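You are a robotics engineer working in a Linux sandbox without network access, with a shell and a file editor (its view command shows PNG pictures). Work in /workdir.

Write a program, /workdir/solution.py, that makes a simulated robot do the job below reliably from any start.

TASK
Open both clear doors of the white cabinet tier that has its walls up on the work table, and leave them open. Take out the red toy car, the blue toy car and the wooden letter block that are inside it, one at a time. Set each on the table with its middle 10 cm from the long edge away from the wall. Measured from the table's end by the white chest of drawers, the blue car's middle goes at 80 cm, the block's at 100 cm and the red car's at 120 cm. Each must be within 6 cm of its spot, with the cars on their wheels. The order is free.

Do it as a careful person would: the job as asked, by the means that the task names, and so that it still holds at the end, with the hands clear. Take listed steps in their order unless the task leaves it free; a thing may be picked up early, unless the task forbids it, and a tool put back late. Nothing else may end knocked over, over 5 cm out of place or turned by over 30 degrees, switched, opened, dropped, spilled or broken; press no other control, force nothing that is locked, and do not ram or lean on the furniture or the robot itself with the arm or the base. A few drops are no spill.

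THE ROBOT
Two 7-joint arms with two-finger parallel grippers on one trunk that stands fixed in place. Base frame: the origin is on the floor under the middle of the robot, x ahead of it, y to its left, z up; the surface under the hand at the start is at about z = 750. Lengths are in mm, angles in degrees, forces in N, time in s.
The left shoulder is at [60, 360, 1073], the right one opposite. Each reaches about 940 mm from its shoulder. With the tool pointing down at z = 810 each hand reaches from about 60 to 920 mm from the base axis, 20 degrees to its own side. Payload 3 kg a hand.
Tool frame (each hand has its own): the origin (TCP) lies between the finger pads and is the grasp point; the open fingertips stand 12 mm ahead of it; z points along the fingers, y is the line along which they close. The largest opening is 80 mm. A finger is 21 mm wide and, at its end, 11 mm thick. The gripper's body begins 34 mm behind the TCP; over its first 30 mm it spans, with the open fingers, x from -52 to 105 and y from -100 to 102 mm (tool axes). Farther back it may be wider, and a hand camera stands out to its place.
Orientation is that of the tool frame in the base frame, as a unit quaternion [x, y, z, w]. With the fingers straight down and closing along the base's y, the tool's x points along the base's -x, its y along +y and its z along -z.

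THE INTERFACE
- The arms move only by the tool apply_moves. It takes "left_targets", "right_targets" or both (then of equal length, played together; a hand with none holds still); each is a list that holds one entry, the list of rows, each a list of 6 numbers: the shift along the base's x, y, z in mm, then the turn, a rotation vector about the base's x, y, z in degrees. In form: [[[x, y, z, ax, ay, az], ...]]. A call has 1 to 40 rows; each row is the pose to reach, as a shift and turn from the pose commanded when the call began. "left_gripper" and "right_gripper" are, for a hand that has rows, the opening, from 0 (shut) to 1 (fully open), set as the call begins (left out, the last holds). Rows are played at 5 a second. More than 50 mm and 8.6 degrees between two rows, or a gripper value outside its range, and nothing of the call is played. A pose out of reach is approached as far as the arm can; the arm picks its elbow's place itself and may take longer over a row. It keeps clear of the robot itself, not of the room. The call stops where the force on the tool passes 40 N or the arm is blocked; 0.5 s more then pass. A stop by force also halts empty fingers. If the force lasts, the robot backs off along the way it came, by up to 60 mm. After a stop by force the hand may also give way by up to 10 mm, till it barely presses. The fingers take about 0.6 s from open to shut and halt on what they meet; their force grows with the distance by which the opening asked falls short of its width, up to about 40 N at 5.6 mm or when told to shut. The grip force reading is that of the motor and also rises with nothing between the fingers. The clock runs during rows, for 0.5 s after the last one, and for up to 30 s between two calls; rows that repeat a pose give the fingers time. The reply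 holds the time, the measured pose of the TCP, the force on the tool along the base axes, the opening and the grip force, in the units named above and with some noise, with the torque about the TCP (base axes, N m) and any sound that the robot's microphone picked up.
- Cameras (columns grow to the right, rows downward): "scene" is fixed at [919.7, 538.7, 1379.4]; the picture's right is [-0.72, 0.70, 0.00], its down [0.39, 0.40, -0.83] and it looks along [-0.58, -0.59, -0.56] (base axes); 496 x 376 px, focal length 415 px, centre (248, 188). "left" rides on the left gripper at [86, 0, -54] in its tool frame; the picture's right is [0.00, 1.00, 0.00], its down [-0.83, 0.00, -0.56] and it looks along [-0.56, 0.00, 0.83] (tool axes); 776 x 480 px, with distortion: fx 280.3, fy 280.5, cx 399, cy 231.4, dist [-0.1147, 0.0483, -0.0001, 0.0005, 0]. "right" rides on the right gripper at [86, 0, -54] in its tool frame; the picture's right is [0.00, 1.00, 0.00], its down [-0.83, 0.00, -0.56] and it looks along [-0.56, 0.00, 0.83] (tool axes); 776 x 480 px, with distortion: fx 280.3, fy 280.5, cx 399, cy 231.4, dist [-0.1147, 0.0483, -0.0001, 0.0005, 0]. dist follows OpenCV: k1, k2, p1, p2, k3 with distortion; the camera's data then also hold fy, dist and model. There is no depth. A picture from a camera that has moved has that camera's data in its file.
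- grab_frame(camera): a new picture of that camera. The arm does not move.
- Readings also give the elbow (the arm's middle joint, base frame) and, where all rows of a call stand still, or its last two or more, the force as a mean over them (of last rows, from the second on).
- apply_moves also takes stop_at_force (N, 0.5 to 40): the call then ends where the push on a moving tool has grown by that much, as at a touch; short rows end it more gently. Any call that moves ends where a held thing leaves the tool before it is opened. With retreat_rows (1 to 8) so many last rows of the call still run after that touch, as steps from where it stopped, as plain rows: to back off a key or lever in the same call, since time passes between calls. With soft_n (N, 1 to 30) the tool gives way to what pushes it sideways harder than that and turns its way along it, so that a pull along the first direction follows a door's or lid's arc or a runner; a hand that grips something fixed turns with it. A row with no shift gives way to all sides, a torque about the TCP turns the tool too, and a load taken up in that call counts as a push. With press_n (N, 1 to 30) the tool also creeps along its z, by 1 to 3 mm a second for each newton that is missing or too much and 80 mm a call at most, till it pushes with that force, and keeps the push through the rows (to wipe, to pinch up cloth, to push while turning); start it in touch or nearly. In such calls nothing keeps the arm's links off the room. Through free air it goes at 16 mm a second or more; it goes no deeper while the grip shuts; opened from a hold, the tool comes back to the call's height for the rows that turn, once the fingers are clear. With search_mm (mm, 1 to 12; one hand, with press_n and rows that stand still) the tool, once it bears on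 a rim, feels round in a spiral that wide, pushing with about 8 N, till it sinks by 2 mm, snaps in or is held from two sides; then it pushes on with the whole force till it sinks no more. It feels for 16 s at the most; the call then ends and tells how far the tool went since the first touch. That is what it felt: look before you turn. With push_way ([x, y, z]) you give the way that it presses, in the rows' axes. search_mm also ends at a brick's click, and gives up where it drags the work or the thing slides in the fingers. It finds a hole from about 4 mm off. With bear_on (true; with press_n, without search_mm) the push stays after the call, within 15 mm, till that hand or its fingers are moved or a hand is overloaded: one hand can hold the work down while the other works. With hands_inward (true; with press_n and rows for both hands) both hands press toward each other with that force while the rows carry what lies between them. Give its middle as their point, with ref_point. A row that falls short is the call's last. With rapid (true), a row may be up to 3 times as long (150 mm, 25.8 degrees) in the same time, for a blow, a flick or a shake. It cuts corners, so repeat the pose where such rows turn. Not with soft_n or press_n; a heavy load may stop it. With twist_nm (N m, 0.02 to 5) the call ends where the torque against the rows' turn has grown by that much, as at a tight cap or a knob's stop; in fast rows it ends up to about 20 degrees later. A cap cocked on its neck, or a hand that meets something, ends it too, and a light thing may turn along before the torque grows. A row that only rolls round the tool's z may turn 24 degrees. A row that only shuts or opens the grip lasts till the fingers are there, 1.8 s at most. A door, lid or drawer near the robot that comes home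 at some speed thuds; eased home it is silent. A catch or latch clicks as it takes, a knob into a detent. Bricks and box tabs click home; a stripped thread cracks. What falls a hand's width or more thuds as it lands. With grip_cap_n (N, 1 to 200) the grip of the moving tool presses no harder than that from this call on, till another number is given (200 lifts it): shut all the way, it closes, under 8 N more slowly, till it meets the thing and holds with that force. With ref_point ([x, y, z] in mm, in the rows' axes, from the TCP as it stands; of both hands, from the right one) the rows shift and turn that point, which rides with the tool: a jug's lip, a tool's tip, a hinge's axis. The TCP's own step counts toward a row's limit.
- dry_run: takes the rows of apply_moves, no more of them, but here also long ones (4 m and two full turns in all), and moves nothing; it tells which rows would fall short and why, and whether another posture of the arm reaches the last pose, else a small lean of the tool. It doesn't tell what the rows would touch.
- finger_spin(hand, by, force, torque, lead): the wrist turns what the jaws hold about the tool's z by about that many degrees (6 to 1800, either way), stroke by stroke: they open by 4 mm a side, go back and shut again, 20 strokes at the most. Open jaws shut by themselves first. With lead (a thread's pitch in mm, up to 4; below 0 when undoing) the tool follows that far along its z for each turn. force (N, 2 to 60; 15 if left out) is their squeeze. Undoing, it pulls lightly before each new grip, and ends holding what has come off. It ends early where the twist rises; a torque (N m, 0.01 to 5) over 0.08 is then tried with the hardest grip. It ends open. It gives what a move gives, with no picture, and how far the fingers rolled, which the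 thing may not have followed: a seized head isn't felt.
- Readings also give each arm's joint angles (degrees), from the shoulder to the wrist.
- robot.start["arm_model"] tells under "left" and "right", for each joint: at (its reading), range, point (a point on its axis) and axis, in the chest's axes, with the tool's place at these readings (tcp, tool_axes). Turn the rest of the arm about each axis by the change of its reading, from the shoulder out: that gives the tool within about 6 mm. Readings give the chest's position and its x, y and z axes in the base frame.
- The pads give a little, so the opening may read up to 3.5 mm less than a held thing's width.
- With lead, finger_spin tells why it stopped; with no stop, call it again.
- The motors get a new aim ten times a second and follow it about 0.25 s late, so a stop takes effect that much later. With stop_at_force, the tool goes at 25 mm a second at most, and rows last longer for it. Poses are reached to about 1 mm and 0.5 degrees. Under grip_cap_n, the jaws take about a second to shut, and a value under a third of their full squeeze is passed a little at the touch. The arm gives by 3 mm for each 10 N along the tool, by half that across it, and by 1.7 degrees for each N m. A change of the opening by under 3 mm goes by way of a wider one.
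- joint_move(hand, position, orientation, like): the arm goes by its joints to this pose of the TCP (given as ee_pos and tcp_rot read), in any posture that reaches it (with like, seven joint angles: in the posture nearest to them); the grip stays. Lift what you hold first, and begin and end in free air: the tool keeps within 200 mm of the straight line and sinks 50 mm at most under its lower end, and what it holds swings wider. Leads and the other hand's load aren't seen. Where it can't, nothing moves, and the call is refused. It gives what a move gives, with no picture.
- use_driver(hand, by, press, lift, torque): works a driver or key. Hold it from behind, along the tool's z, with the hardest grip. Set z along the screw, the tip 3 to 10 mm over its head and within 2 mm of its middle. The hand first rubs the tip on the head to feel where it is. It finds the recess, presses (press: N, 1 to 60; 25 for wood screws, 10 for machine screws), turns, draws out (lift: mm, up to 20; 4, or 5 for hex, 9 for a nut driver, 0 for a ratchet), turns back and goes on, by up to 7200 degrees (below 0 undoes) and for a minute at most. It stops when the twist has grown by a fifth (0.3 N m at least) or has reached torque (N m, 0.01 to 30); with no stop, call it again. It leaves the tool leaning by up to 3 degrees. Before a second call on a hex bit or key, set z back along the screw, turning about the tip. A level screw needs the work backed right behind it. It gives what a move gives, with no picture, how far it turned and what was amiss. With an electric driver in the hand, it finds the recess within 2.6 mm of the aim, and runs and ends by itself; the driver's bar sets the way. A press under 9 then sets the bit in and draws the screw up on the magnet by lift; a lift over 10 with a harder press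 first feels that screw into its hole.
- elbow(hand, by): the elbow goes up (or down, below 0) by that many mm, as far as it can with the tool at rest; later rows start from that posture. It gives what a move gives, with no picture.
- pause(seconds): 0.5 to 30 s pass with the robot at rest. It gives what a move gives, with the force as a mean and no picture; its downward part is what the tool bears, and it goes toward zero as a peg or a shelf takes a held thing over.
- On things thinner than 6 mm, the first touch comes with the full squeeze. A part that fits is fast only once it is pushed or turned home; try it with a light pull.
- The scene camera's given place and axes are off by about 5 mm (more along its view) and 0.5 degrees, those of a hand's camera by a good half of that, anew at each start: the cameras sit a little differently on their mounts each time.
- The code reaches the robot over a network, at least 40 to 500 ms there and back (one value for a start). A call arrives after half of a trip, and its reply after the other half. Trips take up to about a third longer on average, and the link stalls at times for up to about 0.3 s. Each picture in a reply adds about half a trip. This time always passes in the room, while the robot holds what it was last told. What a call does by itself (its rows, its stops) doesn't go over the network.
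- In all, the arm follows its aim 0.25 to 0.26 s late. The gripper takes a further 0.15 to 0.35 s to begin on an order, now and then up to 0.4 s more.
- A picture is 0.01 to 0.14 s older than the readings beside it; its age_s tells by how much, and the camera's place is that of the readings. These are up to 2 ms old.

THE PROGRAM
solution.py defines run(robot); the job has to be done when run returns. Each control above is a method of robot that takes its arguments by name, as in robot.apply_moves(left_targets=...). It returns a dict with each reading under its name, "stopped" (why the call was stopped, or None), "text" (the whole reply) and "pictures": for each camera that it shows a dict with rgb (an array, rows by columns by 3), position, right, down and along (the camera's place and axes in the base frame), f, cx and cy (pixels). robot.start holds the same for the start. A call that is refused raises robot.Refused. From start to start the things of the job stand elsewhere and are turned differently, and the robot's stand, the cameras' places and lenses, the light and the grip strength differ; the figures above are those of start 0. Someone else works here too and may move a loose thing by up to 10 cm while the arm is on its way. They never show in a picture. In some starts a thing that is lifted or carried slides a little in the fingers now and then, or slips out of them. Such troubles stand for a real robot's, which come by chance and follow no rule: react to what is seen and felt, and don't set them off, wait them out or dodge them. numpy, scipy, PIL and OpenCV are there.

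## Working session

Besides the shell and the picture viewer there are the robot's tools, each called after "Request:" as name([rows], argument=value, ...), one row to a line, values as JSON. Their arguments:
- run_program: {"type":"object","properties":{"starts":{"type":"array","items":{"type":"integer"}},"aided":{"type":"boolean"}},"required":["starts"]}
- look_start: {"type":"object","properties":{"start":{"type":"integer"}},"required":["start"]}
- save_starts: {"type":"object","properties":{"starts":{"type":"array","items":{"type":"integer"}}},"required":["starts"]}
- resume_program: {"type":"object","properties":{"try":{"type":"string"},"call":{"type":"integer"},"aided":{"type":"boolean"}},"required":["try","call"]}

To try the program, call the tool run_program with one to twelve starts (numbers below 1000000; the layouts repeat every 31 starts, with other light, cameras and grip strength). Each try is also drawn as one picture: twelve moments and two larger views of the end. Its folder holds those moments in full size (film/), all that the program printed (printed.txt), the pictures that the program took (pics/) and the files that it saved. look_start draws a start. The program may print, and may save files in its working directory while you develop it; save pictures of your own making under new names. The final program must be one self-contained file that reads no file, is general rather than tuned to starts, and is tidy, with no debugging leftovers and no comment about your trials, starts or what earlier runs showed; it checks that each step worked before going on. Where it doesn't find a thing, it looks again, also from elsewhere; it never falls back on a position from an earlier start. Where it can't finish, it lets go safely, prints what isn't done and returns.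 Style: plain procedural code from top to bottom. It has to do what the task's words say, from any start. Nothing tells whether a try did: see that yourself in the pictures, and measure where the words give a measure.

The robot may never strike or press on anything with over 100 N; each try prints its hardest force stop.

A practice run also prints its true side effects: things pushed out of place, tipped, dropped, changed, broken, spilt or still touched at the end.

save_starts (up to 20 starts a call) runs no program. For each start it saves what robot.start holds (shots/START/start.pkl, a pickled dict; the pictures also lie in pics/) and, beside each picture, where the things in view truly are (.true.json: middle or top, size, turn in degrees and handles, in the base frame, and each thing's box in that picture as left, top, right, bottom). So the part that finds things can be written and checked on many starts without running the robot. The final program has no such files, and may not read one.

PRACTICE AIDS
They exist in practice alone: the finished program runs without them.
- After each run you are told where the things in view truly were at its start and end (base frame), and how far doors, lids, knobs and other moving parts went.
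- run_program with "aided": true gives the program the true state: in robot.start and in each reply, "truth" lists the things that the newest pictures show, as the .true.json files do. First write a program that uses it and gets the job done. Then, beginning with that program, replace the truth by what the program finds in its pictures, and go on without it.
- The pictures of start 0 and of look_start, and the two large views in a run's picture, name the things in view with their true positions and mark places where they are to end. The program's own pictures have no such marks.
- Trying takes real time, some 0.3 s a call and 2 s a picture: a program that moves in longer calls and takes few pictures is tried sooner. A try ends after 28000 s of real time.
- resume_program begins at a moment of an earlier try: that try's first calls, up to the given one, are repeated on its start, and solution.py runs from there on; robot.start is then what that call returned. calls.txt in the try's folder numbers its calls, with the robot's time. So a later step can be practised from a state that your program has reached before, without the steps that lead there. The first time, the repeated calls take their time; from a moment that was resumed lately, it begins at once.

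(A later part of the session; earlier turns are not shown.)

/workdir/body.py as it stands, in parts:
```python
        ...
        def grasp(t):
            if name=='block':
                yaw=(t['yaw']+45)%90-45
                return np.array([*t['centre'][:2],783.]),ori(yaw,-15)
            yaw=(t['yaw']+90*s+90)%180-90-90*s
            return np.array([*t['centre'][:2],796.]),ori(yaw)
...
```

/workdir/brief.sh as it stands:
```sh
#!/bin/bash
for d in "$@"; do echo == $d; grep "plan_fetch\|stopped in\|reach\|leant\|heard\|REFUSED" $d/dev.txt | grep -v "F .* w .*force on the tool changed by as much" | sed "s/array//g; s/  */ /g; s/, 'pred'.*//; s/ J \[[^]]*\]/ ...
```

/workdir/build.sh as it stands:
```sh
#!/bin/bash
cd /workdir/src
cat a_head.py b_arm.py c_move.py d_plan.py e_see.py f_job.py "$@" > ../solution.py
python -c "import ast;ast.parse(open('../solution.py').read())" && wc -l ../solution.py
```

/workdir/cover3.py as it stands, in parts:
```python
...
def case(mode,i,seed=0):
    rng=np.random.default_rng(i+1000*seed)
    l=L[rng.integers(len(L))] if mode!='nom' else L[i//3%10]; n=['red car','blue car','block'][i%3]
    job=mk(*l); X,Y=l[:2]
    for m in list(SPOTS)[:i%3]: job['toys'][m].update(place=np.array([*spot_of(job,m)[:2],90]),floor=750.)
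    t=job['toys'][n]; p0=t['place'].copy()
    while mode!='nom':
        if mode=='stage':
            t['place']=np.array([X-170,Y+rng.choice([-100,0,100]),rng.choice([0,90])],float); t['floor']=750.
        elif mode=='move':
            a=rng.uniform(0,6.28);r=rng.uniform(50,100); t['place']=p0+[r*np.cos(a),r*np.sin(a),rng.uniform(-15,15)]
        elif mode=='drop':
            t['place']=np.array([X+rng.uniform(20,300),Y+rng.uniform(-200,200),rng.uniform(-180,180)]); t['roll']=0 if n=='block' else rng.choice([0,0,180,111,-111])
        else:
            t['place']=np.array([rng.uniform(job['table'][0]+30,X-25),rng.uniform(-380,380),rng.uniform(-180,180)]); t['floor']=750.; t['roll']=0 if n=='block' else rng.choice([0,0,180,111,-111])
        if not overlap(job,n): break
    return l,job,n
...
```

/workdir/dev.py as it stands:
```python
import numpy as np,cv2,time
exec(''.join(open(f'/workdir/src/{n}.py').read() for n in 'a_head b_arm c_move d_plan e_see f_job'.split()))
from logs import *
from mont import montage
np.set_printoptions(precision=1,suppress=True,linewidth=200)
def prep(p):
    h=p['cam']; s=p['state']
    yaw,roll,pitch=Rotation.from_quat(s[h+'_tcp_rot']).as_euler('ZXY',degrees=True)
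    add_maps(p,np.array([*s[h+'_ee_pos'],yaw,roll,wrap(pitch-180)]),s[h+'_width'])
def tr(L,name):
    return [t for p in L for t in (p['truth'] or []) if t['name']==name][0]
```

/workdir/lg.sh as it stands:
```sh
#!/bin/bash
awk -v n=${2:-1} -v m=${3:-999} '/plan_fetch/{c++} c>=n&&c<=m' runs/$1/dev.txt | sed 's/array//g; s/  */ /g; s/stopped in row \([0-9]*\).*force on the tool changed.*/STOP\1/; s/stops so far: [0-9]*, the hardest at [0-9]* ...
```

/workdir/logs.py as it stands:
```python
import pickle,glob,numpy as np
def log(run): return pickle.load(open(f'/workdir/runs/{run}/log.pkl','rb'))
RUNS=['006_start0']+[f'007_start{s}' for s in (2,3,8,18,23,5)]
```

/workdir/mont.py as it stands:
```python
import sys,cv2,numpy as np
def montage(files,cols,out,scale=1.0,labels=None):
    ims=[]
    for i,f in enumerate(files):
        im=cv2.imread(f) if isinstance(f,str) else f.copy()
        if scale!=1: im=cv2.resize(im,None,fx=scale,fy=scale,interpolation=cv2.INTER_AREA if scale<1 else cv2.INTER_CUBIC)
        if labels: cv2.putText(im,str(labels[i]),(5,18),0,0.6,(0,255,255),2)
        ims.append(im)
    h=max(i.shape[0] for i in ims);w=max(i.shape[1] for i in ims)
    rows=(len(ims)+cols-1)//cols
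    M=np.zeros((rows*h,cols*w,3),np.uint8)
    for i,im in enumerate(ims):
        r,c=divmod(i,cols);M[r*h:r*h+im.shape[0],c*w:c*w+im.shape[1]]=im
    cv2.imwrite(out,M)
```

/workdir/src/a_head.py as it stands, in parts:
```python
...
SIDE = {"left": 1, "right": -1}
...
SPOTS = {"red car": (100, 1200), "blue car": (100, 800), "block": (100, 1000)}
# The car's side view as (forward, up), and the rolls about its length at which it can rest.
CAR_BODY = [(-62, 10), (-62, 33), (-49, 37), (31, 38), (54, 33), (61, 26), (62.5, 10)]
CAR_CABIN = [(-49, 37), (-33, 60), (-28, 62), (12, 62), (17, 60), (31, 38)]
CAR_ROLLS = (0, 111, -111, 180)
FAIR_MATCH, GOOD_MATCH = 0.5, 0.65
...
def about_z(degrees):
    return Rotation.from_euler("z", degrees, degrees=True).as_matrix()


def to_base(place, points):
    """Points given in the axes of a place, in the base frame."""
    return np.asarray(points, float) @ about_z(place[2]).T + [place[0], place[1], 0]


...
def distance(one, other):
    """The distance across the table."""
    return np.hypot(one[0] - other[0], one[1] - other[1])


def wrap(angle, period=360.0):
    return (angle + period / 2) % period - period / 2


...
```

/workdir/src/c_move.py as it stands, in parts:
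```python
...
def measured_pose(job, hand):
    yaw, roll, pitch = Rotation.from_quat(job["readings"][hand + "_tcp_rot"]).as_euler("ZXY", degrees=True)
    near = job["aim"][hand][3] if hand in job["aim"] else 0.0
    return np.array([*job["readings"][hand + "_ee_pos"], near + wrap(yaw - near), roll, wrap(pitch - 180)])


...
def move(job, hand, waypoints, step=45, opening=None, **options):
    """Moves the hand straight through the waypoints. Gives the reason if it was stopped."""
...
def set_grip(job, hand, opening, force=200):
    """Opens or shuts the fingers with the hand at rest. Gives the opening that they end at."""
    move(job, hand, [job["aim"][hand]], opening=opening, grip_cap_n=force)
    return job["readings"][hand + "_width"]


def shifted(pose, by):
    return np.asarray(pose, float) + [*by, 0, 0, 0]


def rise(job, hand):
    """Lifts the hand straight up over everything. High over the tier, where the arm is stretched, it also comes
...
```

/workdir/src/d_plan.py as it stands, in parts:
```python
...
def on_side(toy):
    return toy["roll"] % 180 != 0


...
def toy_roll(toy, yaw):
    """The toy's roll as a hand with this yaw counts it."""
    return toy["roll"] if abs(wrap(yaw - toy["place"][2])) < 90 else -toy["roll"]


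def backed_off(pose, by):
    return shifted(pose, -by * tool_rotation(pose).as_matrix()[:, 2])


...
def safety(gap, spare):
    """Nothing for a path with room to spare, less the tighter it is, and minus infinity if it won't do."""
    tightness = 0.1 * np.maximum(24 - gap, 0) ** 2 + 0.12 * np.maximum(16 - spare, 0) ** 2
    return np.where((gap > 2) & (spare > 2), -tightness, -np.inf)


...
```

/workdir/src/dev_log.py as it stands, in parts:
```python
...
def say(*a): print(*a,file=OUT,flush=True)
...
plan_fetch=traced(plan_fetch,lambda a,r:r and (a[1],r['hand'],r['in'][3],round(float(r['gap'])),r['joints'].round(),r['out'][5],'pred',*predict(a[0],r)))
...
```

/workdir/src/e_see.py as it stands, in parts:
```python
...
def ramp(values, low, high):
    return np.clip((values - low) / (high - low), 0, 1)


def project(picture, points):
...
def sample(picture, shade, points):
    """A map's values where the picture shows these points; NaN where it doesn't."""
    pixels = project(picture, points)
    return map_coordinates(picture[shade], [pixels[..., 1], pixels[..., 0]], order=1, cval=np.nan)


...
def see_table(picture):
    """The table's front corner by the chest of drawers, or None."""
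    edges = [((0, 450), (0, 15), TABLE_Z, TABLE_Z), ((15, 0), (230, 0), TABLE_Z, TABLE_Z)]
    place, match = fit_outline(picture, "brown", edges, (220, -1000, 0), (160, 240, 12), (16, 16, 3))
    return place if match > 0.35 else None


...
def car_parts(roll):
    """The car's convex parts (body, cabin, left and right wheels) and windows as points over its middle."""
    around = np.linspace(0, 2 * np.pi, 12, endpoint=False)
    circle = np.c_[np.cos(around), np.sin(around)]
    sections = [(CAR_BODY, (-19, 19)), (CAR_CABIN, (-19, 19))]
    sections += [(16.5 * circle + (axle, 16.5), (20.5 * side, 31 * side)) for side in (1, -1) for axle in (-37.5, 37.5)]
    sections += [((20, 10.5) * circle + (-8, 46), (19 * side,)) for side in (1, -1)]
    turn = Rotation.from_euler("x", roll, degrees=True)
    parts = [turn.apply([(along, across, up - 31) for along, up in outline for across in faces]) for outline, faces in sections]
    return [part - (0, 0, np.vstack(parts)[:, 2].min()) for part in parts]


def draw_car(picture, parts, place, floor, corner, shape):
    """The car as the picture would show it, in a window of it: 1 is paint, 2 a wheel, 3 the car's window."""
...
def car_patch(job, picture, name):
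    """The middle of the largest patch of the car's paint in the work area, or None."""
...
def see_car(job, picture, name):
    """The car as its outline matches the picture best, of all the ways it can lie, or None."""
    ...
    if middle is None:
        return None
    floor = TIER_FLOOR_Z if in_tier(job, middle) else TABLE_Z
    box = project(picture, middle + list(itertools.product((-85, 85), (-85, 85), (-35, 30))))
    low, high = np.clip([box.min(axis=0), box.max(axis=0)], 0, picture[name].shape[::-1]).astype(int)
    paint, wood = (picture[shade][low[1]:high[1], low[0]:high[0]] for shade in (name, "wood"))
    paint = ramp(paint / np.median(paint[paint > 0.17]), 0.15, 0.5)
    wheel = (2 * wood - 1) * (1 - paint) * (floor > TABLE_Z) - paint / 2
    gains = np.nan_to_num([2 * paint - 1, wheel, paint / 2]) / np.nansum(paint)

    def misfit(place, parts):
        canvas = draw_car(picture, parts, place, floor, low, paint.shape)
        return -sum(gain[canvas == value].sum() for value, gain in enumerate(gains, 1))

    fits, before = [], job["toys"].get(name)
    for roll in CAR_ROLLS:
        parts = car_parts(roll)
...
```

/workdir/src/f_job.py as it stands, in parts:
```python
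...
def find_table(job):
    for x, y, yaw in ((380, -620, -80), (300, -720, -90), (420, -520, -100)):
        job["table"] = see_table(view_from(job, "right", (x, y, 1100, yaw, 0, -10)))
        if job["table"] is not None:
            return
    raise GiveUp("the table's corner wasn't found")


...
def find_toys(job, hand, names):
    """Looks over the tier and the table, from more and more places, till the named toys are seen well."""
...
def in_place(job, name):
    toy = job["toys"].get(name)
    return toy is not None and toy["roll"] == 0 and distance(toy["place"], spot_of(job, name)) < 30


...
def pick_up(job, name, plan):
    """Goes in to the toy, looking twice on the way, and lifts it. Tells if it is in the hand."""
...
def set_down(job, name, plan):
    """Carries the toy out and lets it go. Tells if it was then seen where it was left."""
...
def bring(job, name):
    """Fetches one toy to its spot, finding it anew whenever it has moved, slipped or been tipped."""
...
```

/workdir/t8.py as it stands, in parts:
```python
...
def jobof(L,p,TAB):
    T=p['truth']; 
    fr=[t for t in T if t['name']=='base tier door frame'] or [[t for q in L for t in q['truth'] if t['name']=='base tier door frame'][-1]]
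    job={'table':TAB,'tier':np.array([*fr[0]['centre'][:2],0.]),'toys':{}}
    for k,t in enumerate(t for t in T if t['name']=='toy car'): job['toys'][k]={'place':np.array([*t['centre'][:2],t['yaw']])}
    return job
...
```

```bash
cd /workdir && W=190 ./lg.sh 021_start77 3 7 | grep -v "see_block\|see_car ('red" | sed -E "s/\('toy', 275, 200, 781, -45.0, 0\),? ?//; s/\('let'.*//; s/'pred'.*//" | awk '!(/ j [lr] /)'
```

```text
 > plan_fetch ('blue car', 'left', ([696. , -45.2, 806. , 36.9, -3.5, 13.5]), 11, ([ -0., 28., 42., 87., -10., 72., 78.]), ([ 386.5, -102.4, 817.4, -90. , 55. , 13.5]), 
102 287.9 a l [ 706 -33 1025] F [1 0 0] w 79.6 J [ 11 48 32 59 -15 79 73]
103 PIC 16 [('toy', 703, -55, 792, -160.0, 111), 
 > see_car ('blue car', ([701.5, -55.8, 199.8]), 111, 1.19) 0.5s
104 296.8 a l [708 -34 870] F [ 0 0 -1] w 79.6 J [ 9 58 32 66 -14 64 71]
105 PIC 17 [('toy', 703, -55, 792, -160.0, 111), 
 > see_car ('blue car', ([718.8, -39.3, 321.9]), 111, 0.56) 0.6s
106 300.1 a l [ 705 -32 1025] F [-1 0 0] w 79.6 J [ 10 48 33 59 -15 79 74]
107 301.3 a l [ 700 -32 1075] F [ 1 -1 0] w 79.6 J [ 12 47 33 54 -14 85 74]
108 302.4 a l [ 700 -32 1075] F [ 0 -1 0] w 79.6 J [ 12 47 33 53 -14 85 74]
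110 PIC 18 [('toy', 703, -55, 792, -160.0, 111), 
112 PIC 19 [('toy', 703, -55, 792, -160.0, 111), 
 > see_car ('blue car', ([699.7, -54.7, 199.5]), 111, 1.24) 0.4s
 > plan_fetch ('blue car', 'left', ([ 696.3, -45. , 806. , -143.2, 1.8, -16.9]), 12, ([ 0., 29., 45., 87., -20., 73., -96.]), ([ 386.7, -104. , 818.3, -270. , -55. , -16.9]), 
114 336.8 a l [ 711 -31 1027] F [0 0 0] w 79.6 J [ 11 49 36 58 -26 80 -102]
115 PIC 20 [('toy', 703, -55, 792, -160.0, 111), 
 > see_car ('blue car', ([704. , -50.5, 199.7]), 111, 1.26) 0.4s
116 345.7 a l [714 -28 867] F [0 0 0] w 79.6 J [ 7 64 38 58 -19 71 -109]
117 PIC 21 [('toy', 703, -55, 792, -160.0, 111), 
 > see_car ('blue car', ([703.4, -54.1, 203.6]), 111, 1.04) 0.6s
118 350.3 a l [700 -44 806] F [0 1 0] w 79.6 J [ 8 68 36 60 -20 65 -108]
119 352.2 a l [700 -44 808] F [-1 -1 4] w 54.0 J [ 8 68 36 60 -20 65 -108]
120 353.9 a l [715 -28 868] F [ 0 0 -1] w 52.7 J [ 7 64 37 58 -18 71 -109]
121 355.9 a l [ 711 -32 1024] F [ 1 0 -1] w 52.7 J [ 11 49 36 59 -27 79 -102]
122 361.9 a l [416 -50 922] F [ 0 1 -1] w 52.7 J [ 17 28 50 120 -69 80 -140]
123 364.0 a l [ 387 -103 854] F [ 0 -1 -1] w 52.7 J [ 28 38 45 119 -89 82 -135]
124 366.9 a l [ 387 -104 818] F [-1 0 -1] w 52.7 J [ 30 43 42 117 -92 82 -133] STOP11
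125 368.2 a l [ 386 -104 818] F [ 0 -1 0] w 62.8 J [ 30 43 42 117 -91 82 -133]
126 370.4 a l [ 320 -128 830] F [1 0 0] w 62.8 J [ 36 43 44 116 -86 87 -130]
127 373.2 a l [ 320 -129 1073] F [0 0 0] w 62.8 J [ 23 12 59 117 -65 86 -154]
128 375.4 a l [ 320 -129 1074] F [0 0 0] w 79.8 J [ 23 12 59 117 -65 86 -154]
130 PIC 22 [('toy', 446, -97, 779, 89.0, 111), 
132 PIC 23 [('toy', 446, -97, 779, 89.0, 111), 
134 PIC 24 [('toy', 446, -97, 779, 89.0, 111), 
 > see_car ('blue car', ([443.9, -98.1, 450.5]), 111, 0.74) 0.3s
 > plan_fetch ('blue car', 'left', ([454.2, -98. , 793. , -90. , 10.6, -0.5]), 19, ([-14., 17., 71., 110., -18., 65., -26.]), ([ 386.4, -102.3, 814.9, -90. , 55. , -0.5]), 
136 405.7 a l [ 426 -98 1026] F [0 1 0] w 79.8 J [ -9 20 65 114 -21 59 -24]
137 PIC 25 [('toy', 446, -97, 779, 89.0, 111), 
 > see_car ('blue car', ([445.4, -94. , 89.5]), 111, 0.62) 0.4s
138 414.2 a l [444 -94 856] F [0 0 0] w 79.8 J [ 8 33 43 119 -51 39 -3]
139 PIC 26 [('toy', 446, -97, 779, 89.0, 111), 
 > see_car ('blue car', ([449.5, -94.3, 273. ]), -111, 0.19) 0.7s
140 418.9 a l [456 -94 793] F [ 0 -1 0] w 79.8 J [ 12 42 37 115 -59 36 1]
141 420.7 a l [455 -97 804] F [-6 2 23] w 27.1 J [ 12 40 38 115 -58 36 1]
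142 422.2 a l [450 -92 826] F [-1 0 1] w 0.0 J [ 10 37 40 118 -55 37 -1] stopped in row 3 (left hand): the held thing left the tool; the commanded pose is now the measured one
143 424.5 a l [ 425 -97 1024] F [ 0 0 -1] w 0.0 J [ -9 19 65 114 -21 59 -24]
144 425.7 a l [ 426 -98 1073] F [0 0 0] w 0.0 J [-11 15 68 110 -16 65 -28]
145 427.4 a l [ 425 -98 1073] F [-1 0 0] w 79.7 J [-11 15 68 110 -16 65 -28]
147 PIC 27 [('toy', 468, -97, 779, 90.0, 111), 
149 PIC 28 [('toy', 468, -97, 779, 90.0, 111), 
151 PIC 29 [('toy', 468, -97, 779, 90.0, 111), 
 > see_car ('blue car', ([465.1, -98.8, 450.6]), 111, 0.82) 0.4s
 > plan_fetch ('blue car', 'left', ([475.4, -98.7, 794.6, -97.2, 17.1, 24.5]), 19, ([ 27., 18., 37., 98., -34., 81., -21.]), ([386.3, -4.8, 820.6, -90. , 55. , 24.5]), 
153 461.3 a l [ 426 -123 1024] F [0 0 0] w 79.7 J [ 28 21 35 102 -36 75 -18]
154 PIC 30 [('toy', 468, -97, 779, 90.0, 111), 
 > see_car ('blue car', ([468.1, -93.7, 89.5]), 111, 0.65) 0.3s
155 470.1 a l [ 458 -116 852] F [0 0 0] w 79.7 J [ 34 38 26 101 -50 65 -6]
156 PIC 31 [('toy', 468, -97, 779, 90.0, 111), 
 > see_car ('blue car', ([468.9, -95.2, 91.4]), 111, 0.65) 0.7s
157 474.6 a l [476 -98 804] F [0 0 0] w 79.7 J [ 33 42 24 102 -54 61 -4] STOP2
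158 475.7 a l [476 -98 804] F [0 0 1] w 79.7 J [ 33 42 24 102 -54 61 -4]
159 477.1 a l [ 458 -118 850] F [ 1 0 -1] w 79.7 J [ 35 38 26 101 -50 65 -6]
160 479.1 a l [ 426 -124 1023] F [0 0 0] w 79.7 J [ 30 20 33 102 -35 75 -19]
161 480.4 a l [ 427 -125 1074] F [-1 0 0] w 79.7 J [ 30 18 34 98 -33 80 -22]
162 481.4 a l [ 427 -125 1073] F [ 0 1 -1] w 79.7 J [ 30 18 34 98 -33 80 -22]
164 PIC 32 [('toy', 468, -97, 779, 90.0, 111), 
166 PIC 33 [('toy', 468, -97, 779, 90.0, 111), 
168 PIC 34 [('toy', 468, -97, 779, 90.0, 111), 
 > see_car ('blue car', ([465.3, -97.9, 451.7]), 111, 0.82) 0.3s
 > plan_fetch ('blue car', 'right', ([475.6, -97.6, 794.7, 106.5, -16.9, 25.8]), 23, ([ 60., -16., -15., 136., -26., 61., -47.]), ([ 386.6, -103.2, 821. , 90. , -55. , 25.8]), 
171 514.0 a r [ 427 -75 1025] F [-1 0 0] w 79.8 J [ 59 -12 -15 139 -27 54 -44]
172 PIC 35 [('toy', 468, -97, 779, 90.0, 111), 
 > see_car ('blue car', ([470.7, -93.4, 87.4]), 111, 0.7) 0.3s
173 522.7 a r [457 -70 852] F [0 0 0] w 79.8 J [ 57 15 -15 137 -49 36 -18]
174 PIC 36 [('toy', 468, -97, 779, 90.0, 111), 
 > see_car ('blue car', ([468.7, -93.9, 449.2]), 111, 0.68) 0.5s
175 527.3 a r [477 -90 802] F [-1 -1 0] w 79.8 J [ 55 24 -17 135 -54 29 -14] STOP2
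176 528.3 a r [476 -91 802] F [0 0 0] w 79.8 J [ 55 24 -17 135 -54 29 -14]
177 530.0 a r [456 -71 850] F [0 0 1] w 79.8 J [ 56 16 -14 137 -50 36 -16]
178 532.0 a r [ 425 -76 1025] F [1 0 0] w 79.8 J [ 55 -12 -11 140 -27 53 -45]
179 533.3 a r [ 426 -76 1074] F [ 0 0 -1] w 79.8 J [ 55 -16 -10 136 -25 60 -48]
180 534.3 a r [ 426 -76 1074] F [0 0 0] w 79.8 J [ 55 -16 -10 136 -25 60 -48]
182 PIC 37 [('toy', 468, -98, 779, 90.0, 111), 
184 PIC 38 [('toy', 468, -98, 779, 90.0, 111), 
186 PIC 39 [('toy', 468, -98, 779, 90.0, 111), 
 > see_car ('blue car', ([472.6, -99.5, 450. ]), 111, 0.86) 0.3s
```

```bash
cd /workdir && cat > crop.py <<'E'
from dev import *
import sys
def crops(run,idx,pt,half=70,scale=2.2,cols=4,out='view/a.png',extra=None):
    L=log(run); ims=[]
    for i in idx:
        p=L[i]; prep(p)
        c=project(p,pt); r=int(half*1.25*p['f']/max(80,(np.array(pt)-p['position'])@p['along']))
        im=cv2.getRectSubPix(np.ascontiguousarray(p['rgb'][...,::-1]),(2*r,2*r),tuple(float(v) for v in c))
        ims.append(cv2.resize(im,(300,300),interpolation=cv2.INTER_CUBIC))
    montage(ims,cols,out,1,idx)
if __name__=='__main__':
    crops(sys.argv[1],eval(sys.argv[2]),eval(sys.argv[3]))
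E
python crop.py 021_start77 "[24,25,26,29,30,31,35,36]" "(455,-97,780)"
```

```text
(no output)
```

View /workdir/view/a.png

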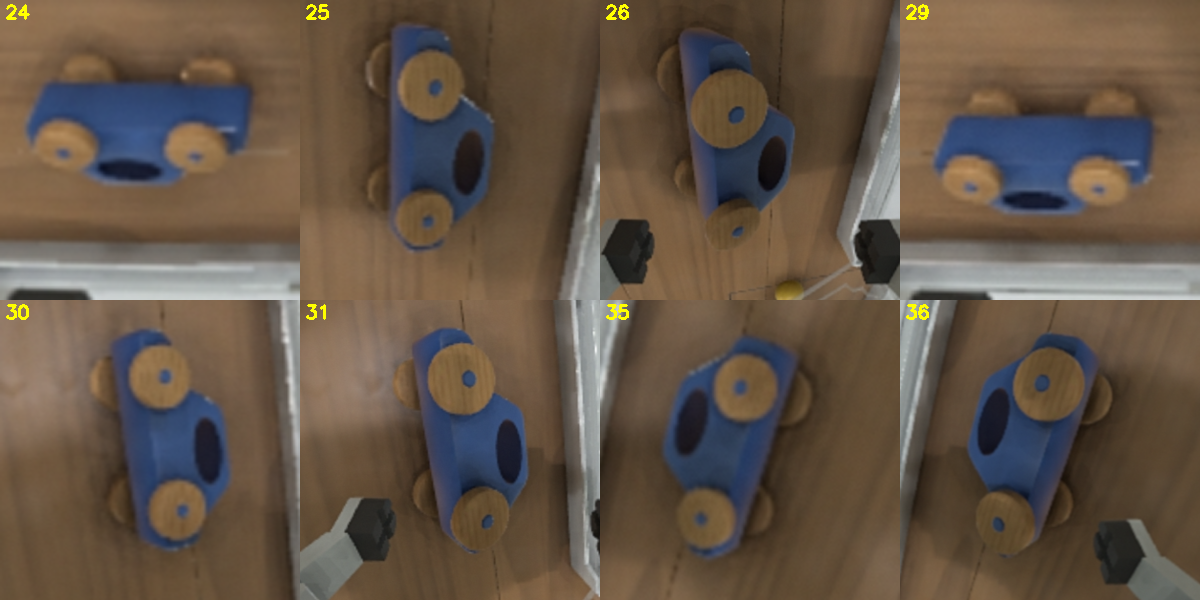

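```bash
cd /workdir && cp -r src src_bak_021 && cat > t9.py <<'E'
from dev import *
L=log('021_start77'); ims=[]
for i,place,roll,floor in ((17,(703,-55,200),111,763),(26,(446,-97,89),111,750),(25,(446,-97,89),111,750),(31,(468,-97,90),111,750)):
    p=L[i]; prep(p)
    job={'table':np.array([180,-1000,0.]),'tier':np.array([561,0,0.]),'toys':{}}
    print(i,car_patch(job,p,'blue car'),see_car(job,p,'blue car'))
    c=draw_car(p,car_parts(roll),np.array(place,float),floor,np.zeros(2),p['rgb'].shape[:2])
    im=p['rgb'][...,::-1].copy(); e=cv2.morphologyEx(c,cv2.MORPH_GRADIENT,np.ones((2,2)))>0; im[e]=(0,255,255)
    m=cv2.cvtColor((np.clip(np.nan_to_num(p['blue car'])*200,0,255)).astype(np.uint8),cv2.COLOR_GRAY2BGR)
    u=project(p,(*place[:2],floor+30)); 
    for x in (im,m): ims.append(cv2.getRectSubPix(x,(300,300),tuple(float(v) for v in u)))
montage(ims,4,'view/a.png',1)
E
python t9.py
```

```text
17 [708.8 -43.7 792. ] {'place': array([718.8, -39.3, 321.9]), 'roll': 111, 'floor': 763.0, 'match': np.float64(0.4927639067173004)}
26 [ 447.  -104.7  792. ] {'place': array([449.5, -94.3, 273. ]), 'roll': -111, 'floor': 750.0, 'match': np.float64(0.18896420300006866)}
25 [444.1 -96.9 792. ] {'place': array([445.4, -94. ,  89.5]), 'roll': 111, 'floor': 750.0, 'match': np.float64(0.5450166463851929)}
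31 [470.  -97.8 792. ] {'place': array([468.9, -95.2,  91.4]), 'roll': 111, 'floor': 750.0, 'match': np.float64(0.5797624588012695)}
```

View /workdir/view/a.png

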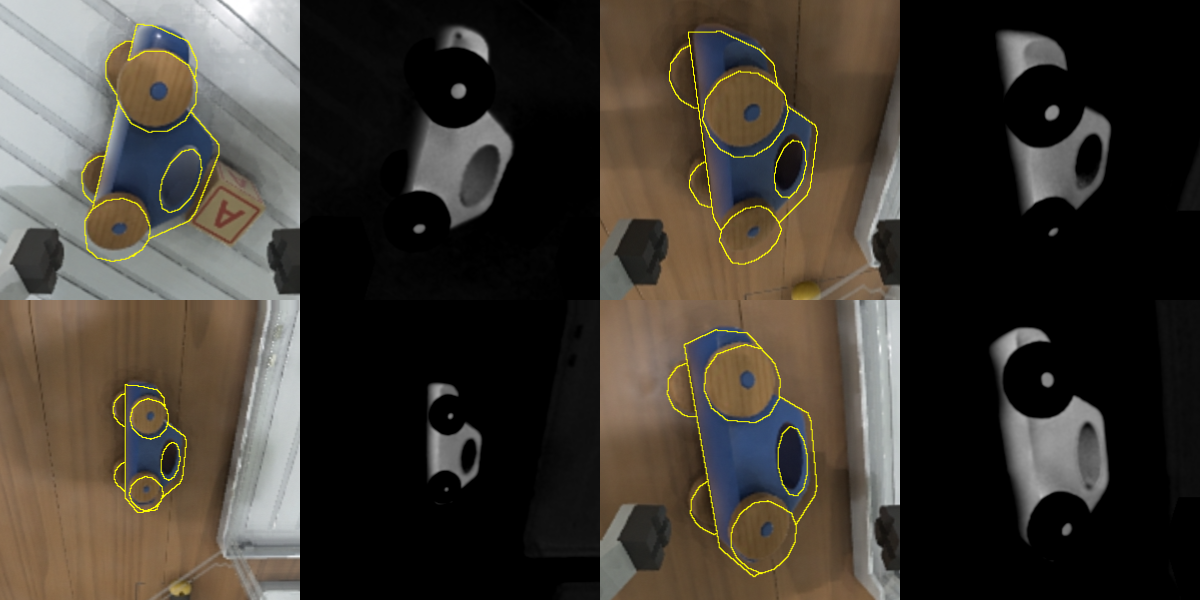

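```bash
cd /workdir && cat > t9.py <<'E'
from dev import *
L=log('021_start77'); ims=[]
for i,place,roll,floor in ((17,(703,-55,200),111,763),(26,(446,-97,89),111,750),(25,(446,-97,89),111,750),(31,(468,-97,90),111,750),(24,(446,-97,89),111,750),(36,(468,-97,90),111,750)):
    p=L[i]; prep(p)
    u=project(p,(*place[:2],floor+30))
    paint=p['blue car'].copy(); m=np.zeros(paint.shape,bool); m[max(0,int(u[1])-150):int(u[1])+150,int(u[0])-100:int(u[0])+100]=1; paint[~m]=0
    paint=np.nan_to_num(ramp(paint/np.median(paint[paint>0.17]),.15,.5))
    parts=car_parts(roll)
    def mis(x):
        c=draw_car(p,parts,x,floor,np.zeros(2),paint.shape)
        return -((2*paint-1)[c==1].sum()-paint[c==2].sum()/2+paint[c==3].sum()/2)/paint.sum()
    x=np.array(place,float); f=minimize(mis,x,method='Nelder-Mead',options={'initial_simplex':x+np.vstack([np.zeros(3),4*np.eye(3)])})
    print(i,f.x,f.fun)
    c=draw_car(p,parts,f.x,floor,np.zeros(2),paint.shape)
    im=np.dstack([paint*255,(c==1)*255,(c==2)*160+(c==3)*255]).astype(np.uint8)
    ims.append(cv2.getRectSubPix(im,(300,300),tuple(float(v) for v in u)))
montage(ims,3,'view/a.png',1.2)
E
python t9.py
```

```text
17 [701.8 -55.7 201.9] -0.577202320098877
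26 [447.8 -94.   91.6] -0.4461839199066162
25 [445.2 -93.8  89. ] -0.5661527514457703
31 [468.4 -95.2  90.7] -0.5803278684616089
24 [443.6 -97.8  91.2] -0.7410852909088135
36 [469.3 -94.2  88.1] -0.625365138053894
```

View /workdir/view/a.png

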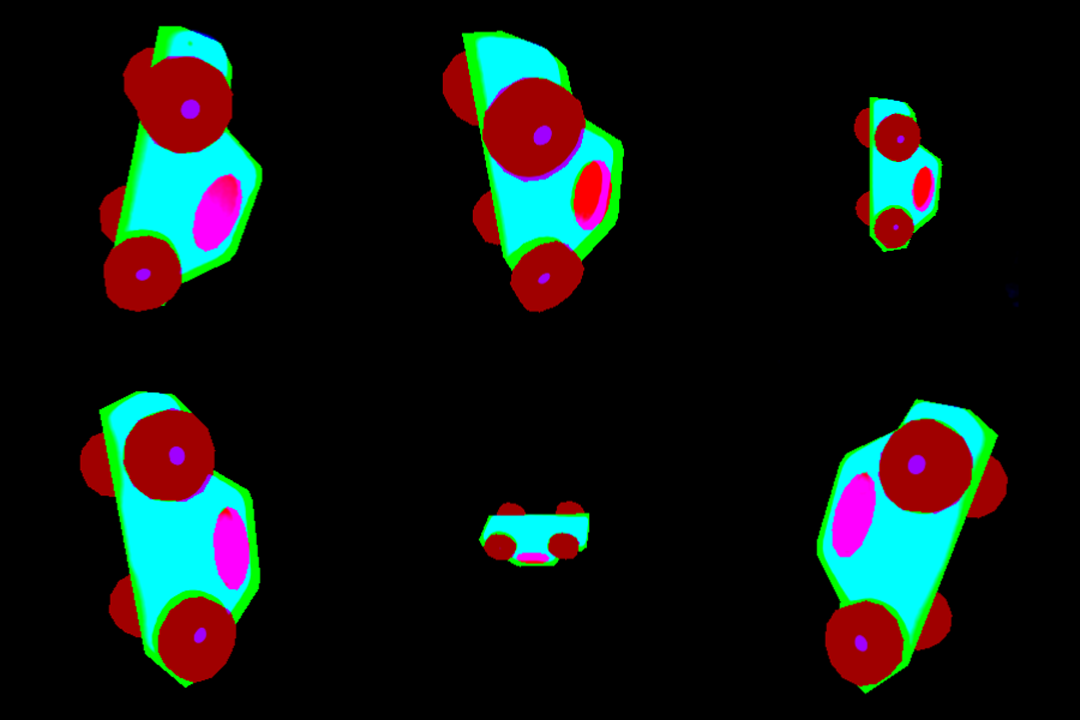

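```bash
cd /workdir && cat > t10.py <<'E'
import dev
from dev import *
from t8 import jobof
import sys,os
from multiprocessing import Pool
exec(sys.argv[1] if len(sys.argv)>1 else '',dev.__dict__)
def one(a):
    run,sl=a
    L=log(run); out=[]; prep(L[0]); TAB=see_table(L[0])
    for i in range(len(L))[sl]:
        p=L[i]
        if not p.get('truth'): continue
        prep(p); job=jobof(L,p,TAB); job['toys']={}
        cars=[t for t in p['truth'] if t['name']=='toy car']
        for n in ('red car','blue car'):
            r=dev.see_car(job,p,n)
            if r is None or not cars: continue
            t=min(cars,key=lambda t:distance(t['centre'],r['place']))
            ok=distance(t['centre'],r['place'])<14 and abs(abs(r['roll'])-t['tilt'])<15 and abs(wrap(t['yaw']-r['place'][2],180))<10
            out.append((run,i,n,t['tilt'],bool(ok),round(float(r['match']),2),distance(t['centre'],r['place'])))
    return out
if __name__=='__main__':
    R=sum(Pool().map(one,[('021_start77',np.s_[10:40]),('019_start23',np.s_[3::1]),('021_start77',np.s_[40::2]),('020_start33',np.s_[3:]),('018_start18',np.s_[3:])],1),[])
    for lo,hi in ((0,20),(90,130),(160,181)):
        V=[r for r in R if lo<=r[3]<hi]; m=np.array([r[5] for r in V if r[4]])
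        print(lo,len(V),'ok',len(m),'pct',np.percentile(m,[3,10,50]).round(2).tolist(),'>.5',(m>.5).sum(),'>.65',(m>.65).sum(),'err',np.mean([r[6] for r in V if r[4]]).round(1),'wrong',sorted([(r[5],r[0][-2:],r[1]) for r in V if not r[4] and r[5]>.4])[::-1][:8])
E
export OMP_NUM_THREADS=1; time python t10.py
python - <<'E'
s=open('/workdir/src/e_see.py').read()
open('/tmp/v1.py','w').write(s.replace("[2 * paint - 1, wheel","[1.5 * paint - 0.5, wheel"))
open('/tmp/v2.py','w').write('''CAR_BODY = [(-60.5, 11.5), (-60.5, 32), (-48, 36), (31, 37), (53, 32), (59.5, 25), (61, 11.5)]
CAR_CABIN = [(-48, 36), (-32, 59), (-28, 60.5), (12, 60.5), (16, 59), (30, 37)]
'''+s.replace("(CAR_BODY, (-19, 19)), (CAR_CABIN, (-19, 19))","(CAR_BODY, (-18, 18)), (CAR_CABIN, (-18, 18))"))
E
python t10.py "$(cat /tmp/v1.py)"; python t10.py "$(cat /tmp/v2.py)"
```

```text
0 275 ok 258 pct [0.49, 0.62, 0.92] >.5 248 >.65 226 err 3.5 wrong [(0.88, '77', 86), (0.85, '77', 66), (0.84, '77', 56), (0.83, '33', 26), (0.76, '77', 35), (0.73, '18', 26), (0.72, '18', 43), (0.69, '33', 27)]
90 53 ok 49 pct [0.55, 0.57, 0.7] >.5 48 >.65 31 err 3.4 wrong [(1.01, '18', 8), (0.49, '77', 17)]
160 26 ok 21 pct [0.6, 0.62, 0.83] >.5 21 >.65 16 err 3.8 wrong [(0.9, '18', 126), (0.9, '18', 122), (0.89, '18', 125), (0.86, '23', 42), (0.86, '23', 17)]
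0 275 ok 256 pct [0.59, 0.75, 0.99] >.5 254 >.65 241 err 3.4 wrong [(0.92, '77', 86), (0.9, '77', 56), (0.89, '77', 66), (0.86, '33', 26), (0.79, '77', 35), (0.79, '33', 27), (0.78, '33', 27), (0.75, '18', 26)]
90 53 ok 47 pct [0.71, 0.73, 0.8] >.5 47 >.65 47 err 3.5 wrong [(1.09, '18', 8), (0.73, '77', 17), (0.53, '23', 27), (0.47, '23', 48), (0.45, '23', 23)]
160 26 ok 23 pct [0.61, 0.73, 0.9] >.5 23 >.65 21 err 3.7 wrong [(0.94, '18', 126), (0.93, '23', 42), (0.93, '23', 17)]
0 275 ok 256 pct [0.55, 0.7, 0.97] >.5 253 >.65 236 err 3.3 wrong [(0.9, '77', 86), (0.89, '77', 66), (0.86, '77', 56), (0.83, '33', 26), (0.78, '77', 35), (0.74, '18', 26), (0.71, '33', 27), (0.68, '33', 27)]
90 53 ok 48 pct [0.69, 0.71, 0.8] >.5 47 >.65 47 err 3.7 wrong [(1.0, '18', 8), (0.55, '77', 17)]
160 26 ok 24 pct [0.59, 0.71, 0.9] >.5 24 >.65 22 err 3.6 wrong [(0.9, '23', 42), (0.9, '23', 17)]
real	2m1.596s
user	2m35.715s
sys	0m4.848s
```

```bash
cd /workdir && python - <<'E'
def sub(f,a,b):
    s=open(f).read(); assert s.count(a)==1,(f,a,s.count(a)); open(f,'w').write(s.replace(a,b))
sub('src/a_head.py','''CAR_BODY = [(-62, 10), (-62, 33), (-49, 37), (31, 38), (54, 33), (61, 26), (62.5, 10)]
CAR_CABIN = [(-49, 37), (-33, 60), (-28, 62), (12, 62), (17, 60), (31, 38)]''','''CAR_BODY = [(-60.5, 11.5), (-60.5, 32), (-48, 36), (31, 37), (53, 32), (59.5, 25), (61, 11.5)]
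CAR_CABIN = [(-48, 36), (-32, 59), (-28, 60.5), (12, 60.5), (16, 59), (30, 37)]''')
sub('src/e_see.py',"(CAR_BODY, (-19, 19)), (CAR_CABIN, (-19, 19))","(CAR_BODY, (-18, 18)), (CAR_CABIN, (-18, 18))")
E
python - <<'E'
from dev import *
from t8 import jobof
for run,idx in (('021_start77',(86,56,35)),('020_start33',(26,27)),('019_start23',(42,17)),('018_start18',(8,26))):
    L=log(run); prep(L[0]); TAB=see_table(L[0])
    for i in idx:
        p=L[i]; prep(p); job=jobof(L,p,TAB); job['toys']={}
        print(run,i,p['position'],[(t['centre'],t['yaw'],t['tilt']) for t in p['truth'] if t['name']=='toy car'],[(r['place'],r['roll'],round(float(r['match']),2)) for n in ('red car','blue car') for r in [see_car(job,p,n)] if r])
E
```

```text
021_start77 86 [ 420.4  -92.5 1116.1] [([275.0, 200.0, 781.0], -45.0, 0), ([501.0, -98.0, 779.0], 85.0, 111)] [(array([285. , 189.8, 311.9]), 180, 0.9), (array([501. , -92.8,  84. ]), 111, 0.79)]
021_start77 56 [ 420.2  -96.8 1117.2] [([275.0, 200.0, 781.0], -45.0, 0), ([492.0, -103.0, 779.0], 84.0, 111)] [(array([285.2, 189.5, 311.6]), 180, 0.86), (array([492.2, -98.4,  83.2]), 111, 0.77)]
021_start77 35 [ 433.8 -144.8 1099.5] [([275.0, 200.0, 781.0], -45.0, 0), ([468.0, -97.0, 779.0], 90.0, 111)] [(array([288. , 186.9, 308.9]), 180, 0.78), (array([470.3, -94. ,  88.9]), 111, 0.76)]
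020_start33 26 [ 772.8 -133.9  851.2] [([331.0, 204.0, 781.0], 180.0, 0), ([332.0, -194.0, 781.0], -90.0, 0)] [(array([317.3, 214.2, 540.4]), 0, 0.83)]
020_start33 27 [465.1   3.3 841.7] [([331.0, 204.0, 781.0], 180.0, 0), ([332.0, -194.0, 781.0], -90.0, 0)] [(array([293. , 249.8, 472.2]), 180, 0.71), (array([ 307.1, -179.2,   67.2]), -111, 0.68)]
019_start23 42 [439.5 -50.8 909.9] [([433.0, 30.0, 781.0], -90.0, 180), ([815.0, -94.0, 794.0], -90.0, 0)] [(array([431.6,  53.1,  90.1]), 0, 0.9)]
019_start23 17 [438.7 -49.9 910.6] [([437.0, 29.0, 781.0], -90.0, 180), ([815.0, -94.0, 794.0], -90.0, 0)] [(array([436.3,  52.8,  89. ]), 0, 0.9)]
018_start18 8 [ 404.4  110.5 1065.1] [([471.0, -61.0, 833.0], 102.0, 91), ([669.0, -173.0, 794.0], -74.0, 0)] [(array([478.2, -79.5, 100.8]), -111, 1.0), (array([ 667.5, -169.9,  287.7]), 0, 0.93)]
018_start18 26 [ 628.5 -150.  1082. ] [([556.0, -96.0, 794.0], 119.0, 0), ([669.0, -173.0, 794.0], -74.0, 0)] [(array([556. , -96.9, 118.8]), 0, 1.09), (array([ 670.6, -174.6,  287.2]), 180, 0.74)]
```

```bash
cd /workdir && cat > ed.py <<'E'
def sub(f,a,b):
    f='/workdir/src/'+f+'.py'; s=open(f).read(); assert s.count(a)==1,(f,a,s.count(a)); open(f,'w').write(s.replace(a,b))
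E
python - <<'E'
from ed import sub
sub('a_head','''FAIR_MATCH, GOOD_MATCH = 0.5, 0.65
''','''FAIR_MATCH, GOOD_MATCH = 0.5, 0.65

# For the block and for each roll of a car: the distance between the faces that are gripped, the height of their
# upper edges, how far under these the TCP goes, and the height and half the breadth of what the palm must clear.
HOLDS = {"block": (36, 36, 15, 36, 18), 0: (38, 62, 29, 62, 28), 111: (52, 45, 10, 57, 36), 180: (38, 52, 5, 62, 36)}
''')
sub('d_plan','''def on_side(toy):
    return toy["roll"] % 180 != 0


def grip_width(name, toy):
    return 36.0 if name == "block" else 52.0 if on_side(toy) else 38.0
''','''def hold_of(name, toy):
    return HOLDS["block" if name == "block" else abs(toy["roll"])]
''')
sub('d_plan','''    """The pose that closes on the toy's middle; lean is the roll beyond the one that fits its faces.
    A car that isn't on its wheels is taken with the fingertips only, so that it can be rolled on the table."""
    roll = wrap(toy_roll(toy, yaw), 90) + lean
    least, top, half = (21, 36, 18) if name == "block" else (43 if on_side(toy) else 49 if toy["roll"] else 33, 62, 28)
    slant = np.arccos(np.cos(np.radians(lean)) * np.cos(np.radians(pitch)))
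    under_palm = top + half * np.tan(slant) - 32 / np.cos(slant)
    over_floor = 16 + np.sin(np.radians(np.abs([roll, pitch]))) @ (50, 10)
    middle = to_base(toy["place"], (0, -11 * np.sin(np.radians(toy["roll"])), 0))
    return np.array([middle[0], middle[1], toy["floor"] + max(least, under_palm, over_floor), yaw, roll, pitch])
''','''    """The pose that closes on the toy's middle; lean is the roll beyond the one that fits its faces."""
    roll = wrap(toy_roll(toy, yaw), 90) + lean
    _, edge, depth, top, half = hold_of(name, toy)
    slant = np.arccos(np.cos(np.radians(lean)) * np.cos(np.radians(pitch)))
    under_palm = top + half * np.tan(slant) - 32 / np.cos(slant)
    over_floor = 16 + np.sin(np.radians(np.abs([roll, pitch]))) @ (50, 10)
    middle = to_base(toy["place"], (0, -9 * np.sin(np.radians(toy["roll"])), 0))
    return np.array([middle[0], middle[1], toy["floor"] + max(edge - depth, under_palm, over_floor), yaw, roll, pitch])


def firmness(name, toy, z, lean):
    """Nothing for grasps with both pads well down the toy's faces, less for shallow ones, minus infinity if they'd miss."""
    width, edge = hold_of(name, toy)[:2]
    bite = 12 + (toy["floor"] + edge - z) * np.cos(np.radians(lean)) - width / 2 * np.abs(np.sin(np.radians(lean)))
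    return np.where(bite > 6, -0.2 * np.maximum(16 - bite, 0) ** 2, -np.inf)
''')
sub('d_plan','''    on it, off it, and high again. A rolled hand leaves almost level, which draws the car over toward it."""
    over, off = shifted(release, (0, 0, lift)), backed_off(release, 85 if release[4] else 65)
    if release[4]:
        off[2] = release[2] + 12
''','''    on it, off it, and high again. A rolled hand leaves level, so that its upper finger draws the car over."""
    over, off = shifted(release, (0, 0, lift)), backed_off(release, 65)
    if release[4]:
        off = shifted(release, about_z(release[3]) @ (0, -65 * np.sign(release[4]), 3))
''')
sub('d_plan','''    take over. A car that isn't on its wheels is let go rolled so far that it tips toward them."""''','''    take over. A car that isn't on its wheels is let go rolled toward them, best so that it tips along the table."""''')
sub('d_plan','''    rolls = [0] if roll == 0 else [-55 * np.sign(roll)] if on_side(toy) else [44, -44]
''','''    rolls = [40, -40] if abs(roll) == 180 else [-40 * np.sign(roll)]
''')
sub('d_plan','''            askew = abs(wrap(yaw - job["table"][2] - 90, 90 if name == "block" else 180)) > 1
''','''            askew = abs(wrap(yaw - job["table"][2] - (0 if roll else 90), 90 if name == "block" else 180)) > 1
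''')
sub('d_plan','''    opening = min(80.0, grip_width(name, toy) + 32)''','''    opening = min(80, hold_of(name, toy)[0] + 32)''')
sub('d_plan','''        merits = safety(gap, spare) - np.abs(choices) @ [0.005, 0.4, 0.4, 0.1, 0.02, 0] - 10 * repeats
''','''        merits = safety(gap, spare) + firmness(name, toy, paths[:, 3, 2], choices[:, 2])
        merits -= np.abs(choices) @ [0.005, 0.4, 0.4, 0.1, 0.02, 0] + 10 * repeats
''')
sub('e_see','''    fits, before = [], job["toys"].get(name)
    for roll in CAR_ROLLS:
        parts = car_parts(roll)
        yaw = min(range(0, 360, 15), key=lambda yaw: misfit((*middle[:2], yaw), parts))
        for start in np.array([[*middle[:2], yaw], [*middle[:2], yaw + 180]]):
            simplex = start + np.vstack([np.zeros(3), 10 * np.eye(3)])
            fit = minimize(misfit, start, (parts,), "Nelder-Mead", options={"initial_simplex": simplex, "xatol": 0.7, "fatol": 0.01})
            in_view = np.isfinite(sample(picture, name, to_base(fit.x, np.vstack(parts[:2])) + (0, 0, floor))).mean()
            as_before = before is not None and before["roll"] == roll and distance(before["place"], fit.x) < 25
            fits.append({"place": fit.x, "roll": roll, "floor": floor,
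                         "match": (0.07 * as_before - fit.fun) * min(1, in_view / 0.8)})
''','''    fits, before = [], job["toys"].get(name)
    aslant = max(0, distance(picture["position"], middle) / (picture["position"][2] - floor) - 0.7)
    for roll in CAR_ROLLS:
        parts = car_parts(roll)
        yaw = min(range(0, 360, 15), key=lambda yaw: misfit((*middle[:2], yaw), parts))
        as_before = before is not None and before["roll"] == roll and distance(before["place"], middle) < 40
        for start in [(*middle[:2], yaw), (*middle[:2], yaw + 180)] + ([before["place"]] if as_before else []):
            simplex = start + np.vstack([np.zeros(3), 10 * np.eye(3)])
            fit = minimize(misfit, start, (parts,), "Nelder-Mead", options={"initial_simplex": simplex, "xatol": 0.7, "fatol": 0.01})
            in_view = np.isfinite(sample(picture, name, to_base(fit.x, np.vstack(parts[:2])) + (0, 0, floor))).mean()
            fits.append({"place": fit.x, "roll": roll, "floor": floor,
                         "match": (0.07 * as_before - 0.2 * aslant - fit.fun) * min(1, in_view / 0.8)})
''')
E
grep -n "on_side\|grip_width" src/*.py; export OMP_NUM_THREADS=1; python cover3.py table 90 | tail -12
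```

```text
41 (634, 16, 50, 0) block [-106. -300.  118.] r0 None
55 (584, -49, 0, 0) blue car [ -70. -165.  -97.] r-111 None
59 (608, 0, 0, 0) block [ -90. -291.  -44.] r0 None
62 (584, -94, 0, -50) block [-113.  307.  -76.] r0 None
66 (584, -49, 0, 0) red car [-132. -276.   45.] r-111 None
0.9444444444444444 time 6.910387876298692 29.535225868225098 gap<6 0.011764705882352941
```

```bash
cd /workdir && python - <<'E'
from ed import sub
sub('e_see','/ (picture["position"][2] - floor) - 0.7)','/ max(picture["position"][2] - floor, 250) - 0.7)')
s=open('cover3.py').read()
s=s.replace("        elif mode=='drop':","""        elif mode=='front':
            t['place']=np.array([X-rng.uniform(30,130),Y+rng.uniform(-190,190),rng.uniform(-180,180)]); t['floor']=750.; t['roll']=0 if n=='block' else rng.choice([0,0,180,111,-111])
        elif mode=='path':
            t['place']=np.array([X+rng.uniform(20,230),Y+rng.uniform(-170,170),rng.uniform(-180,180)]); t['roll']=0 if n=='block' else rng.choice([0,0,180,111,-111])
        elif mode=='tipped':
            t['place']=np.array([X-170+rng.uniform(-40,40),Y+rng.uniform(-130,130),rng.choice([0,90])],float); t['floor']=750.; t['roll']=0 if n=='block' else rng.choice([180,111,-111])
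        elif mode=='drop':""")
open('cover3.py','w').write(s)
E
export OMP_NUM_THREADS=1; python cover3.py front 60 | tail -12;  python cover3.py path 60 | tail -12
```

```text
37 (615, 0, 50, 0) blue car [ -96. -164.   73.] r111 None
51 (561, -50, 0, -50) red car [ -61.  -93. -100.] r-111 None
56 (561, -50, 0, -50) block [-32. 183.  81.] r0 None
0.95 time 6.590615240732829 30.952712535858154 gap<6 0.0
9 (584, -94, 0, -50) red car [ 80.  35. 100.] r-111 None
27 (559, 0, 0, 0) red car [  86. -129.  -64.] r111 None
37 (615, 0, 50, 0) blue car [ 159. -147.   73.] r111 None
40 (584, 19, 0, 0) blue car [ 166.  150. -159.] r111 None
51 (561, -50, 0, -50) red car [  84.  -83. -100.] r-111 None
0.9166666666666666 time 8.70054765144984 28.779573678970337 gap<6 0.05454545454545454
```

```bash
cd /workdir && cat > src/dev_tip.py <<'E'

_rp=release_poses; _go=grasp_options; _pf=plan_fetch
TODO={}; FORCE=[None]
def grasp_options(job,name,variants):
    toy=job['toys'][name]
    if FORCE[0] and toy['roll']:
        l,p=FORCE[0]
        v=[(0,a*l,b*p,s,1) for a in(1,-1) for b in (1,-1) for s in (0,50,-50)]
        o=[o for o in _go(job,name,v) if abs(o['in'][3][4])<22 or abs(toy['roll'])==180]
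        if o: return o
    return _go(job,name,variants)
def release_poses(job,name,grasp):
    if not TODO.get(name): yield from _rp(job,name,grasp); return
    for across in (-50,0,50):
        for yaw in np.arange(-180,181,90):
          for r in (72,-72):
            yield np.array([*to_base(job['tier'],(-200,across,750+92)),yaw,r,grasp[5]]),0.02*abs(yaw-grasp[3])
_lg=let_go
def let_go(job,hand,lowest,opening,away):
    if TODO.get('red car'): set_grip(job,hand,80); job['holding']=None; move(job,hand,[shifted(job['aim'][hand],(0,0,60))])
    else: _lg(job,hand,lowest,opening,away)
def _run(robot):
    job = {"robot": robot, "readings": dict(robot.start), "arms": robot.start["arm_model"], "aim": {}, "table": None, "tier": None, "toys": {}, "open": [], "holding": None,"tried":{'left':[],'right':[]}}
    for hand in SIDE: job["aim"][hand] = measured_pose(job, hand)
    find_table(job); find_toys(job,'left',SPOTS)
    name='red car'
    bring(job,name)
    for force in (None,(19,0),(0,30),(15,15),(10,22)):
        TODO[name]=1; plan=plan_fetch(job,name)
        if pick_up(job,name,plan): set_down(job,name,plan)
        TODO[name]=0
        job['holding']=None; rise(job,plan['hand']); set_grip(job,plan['hand'],80); say('*** TIPPED',force); find_toys(job,plan['hand'],[name])
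        job['tried']={'left':[],'right':[]}; FORCE[0]=force
        bring(job,name); FORCE[0]=None
        if not in_place(job,name): break
E
./build.sh dev_log.py dev_tip.py
```

```text
969 ../solution.py
```

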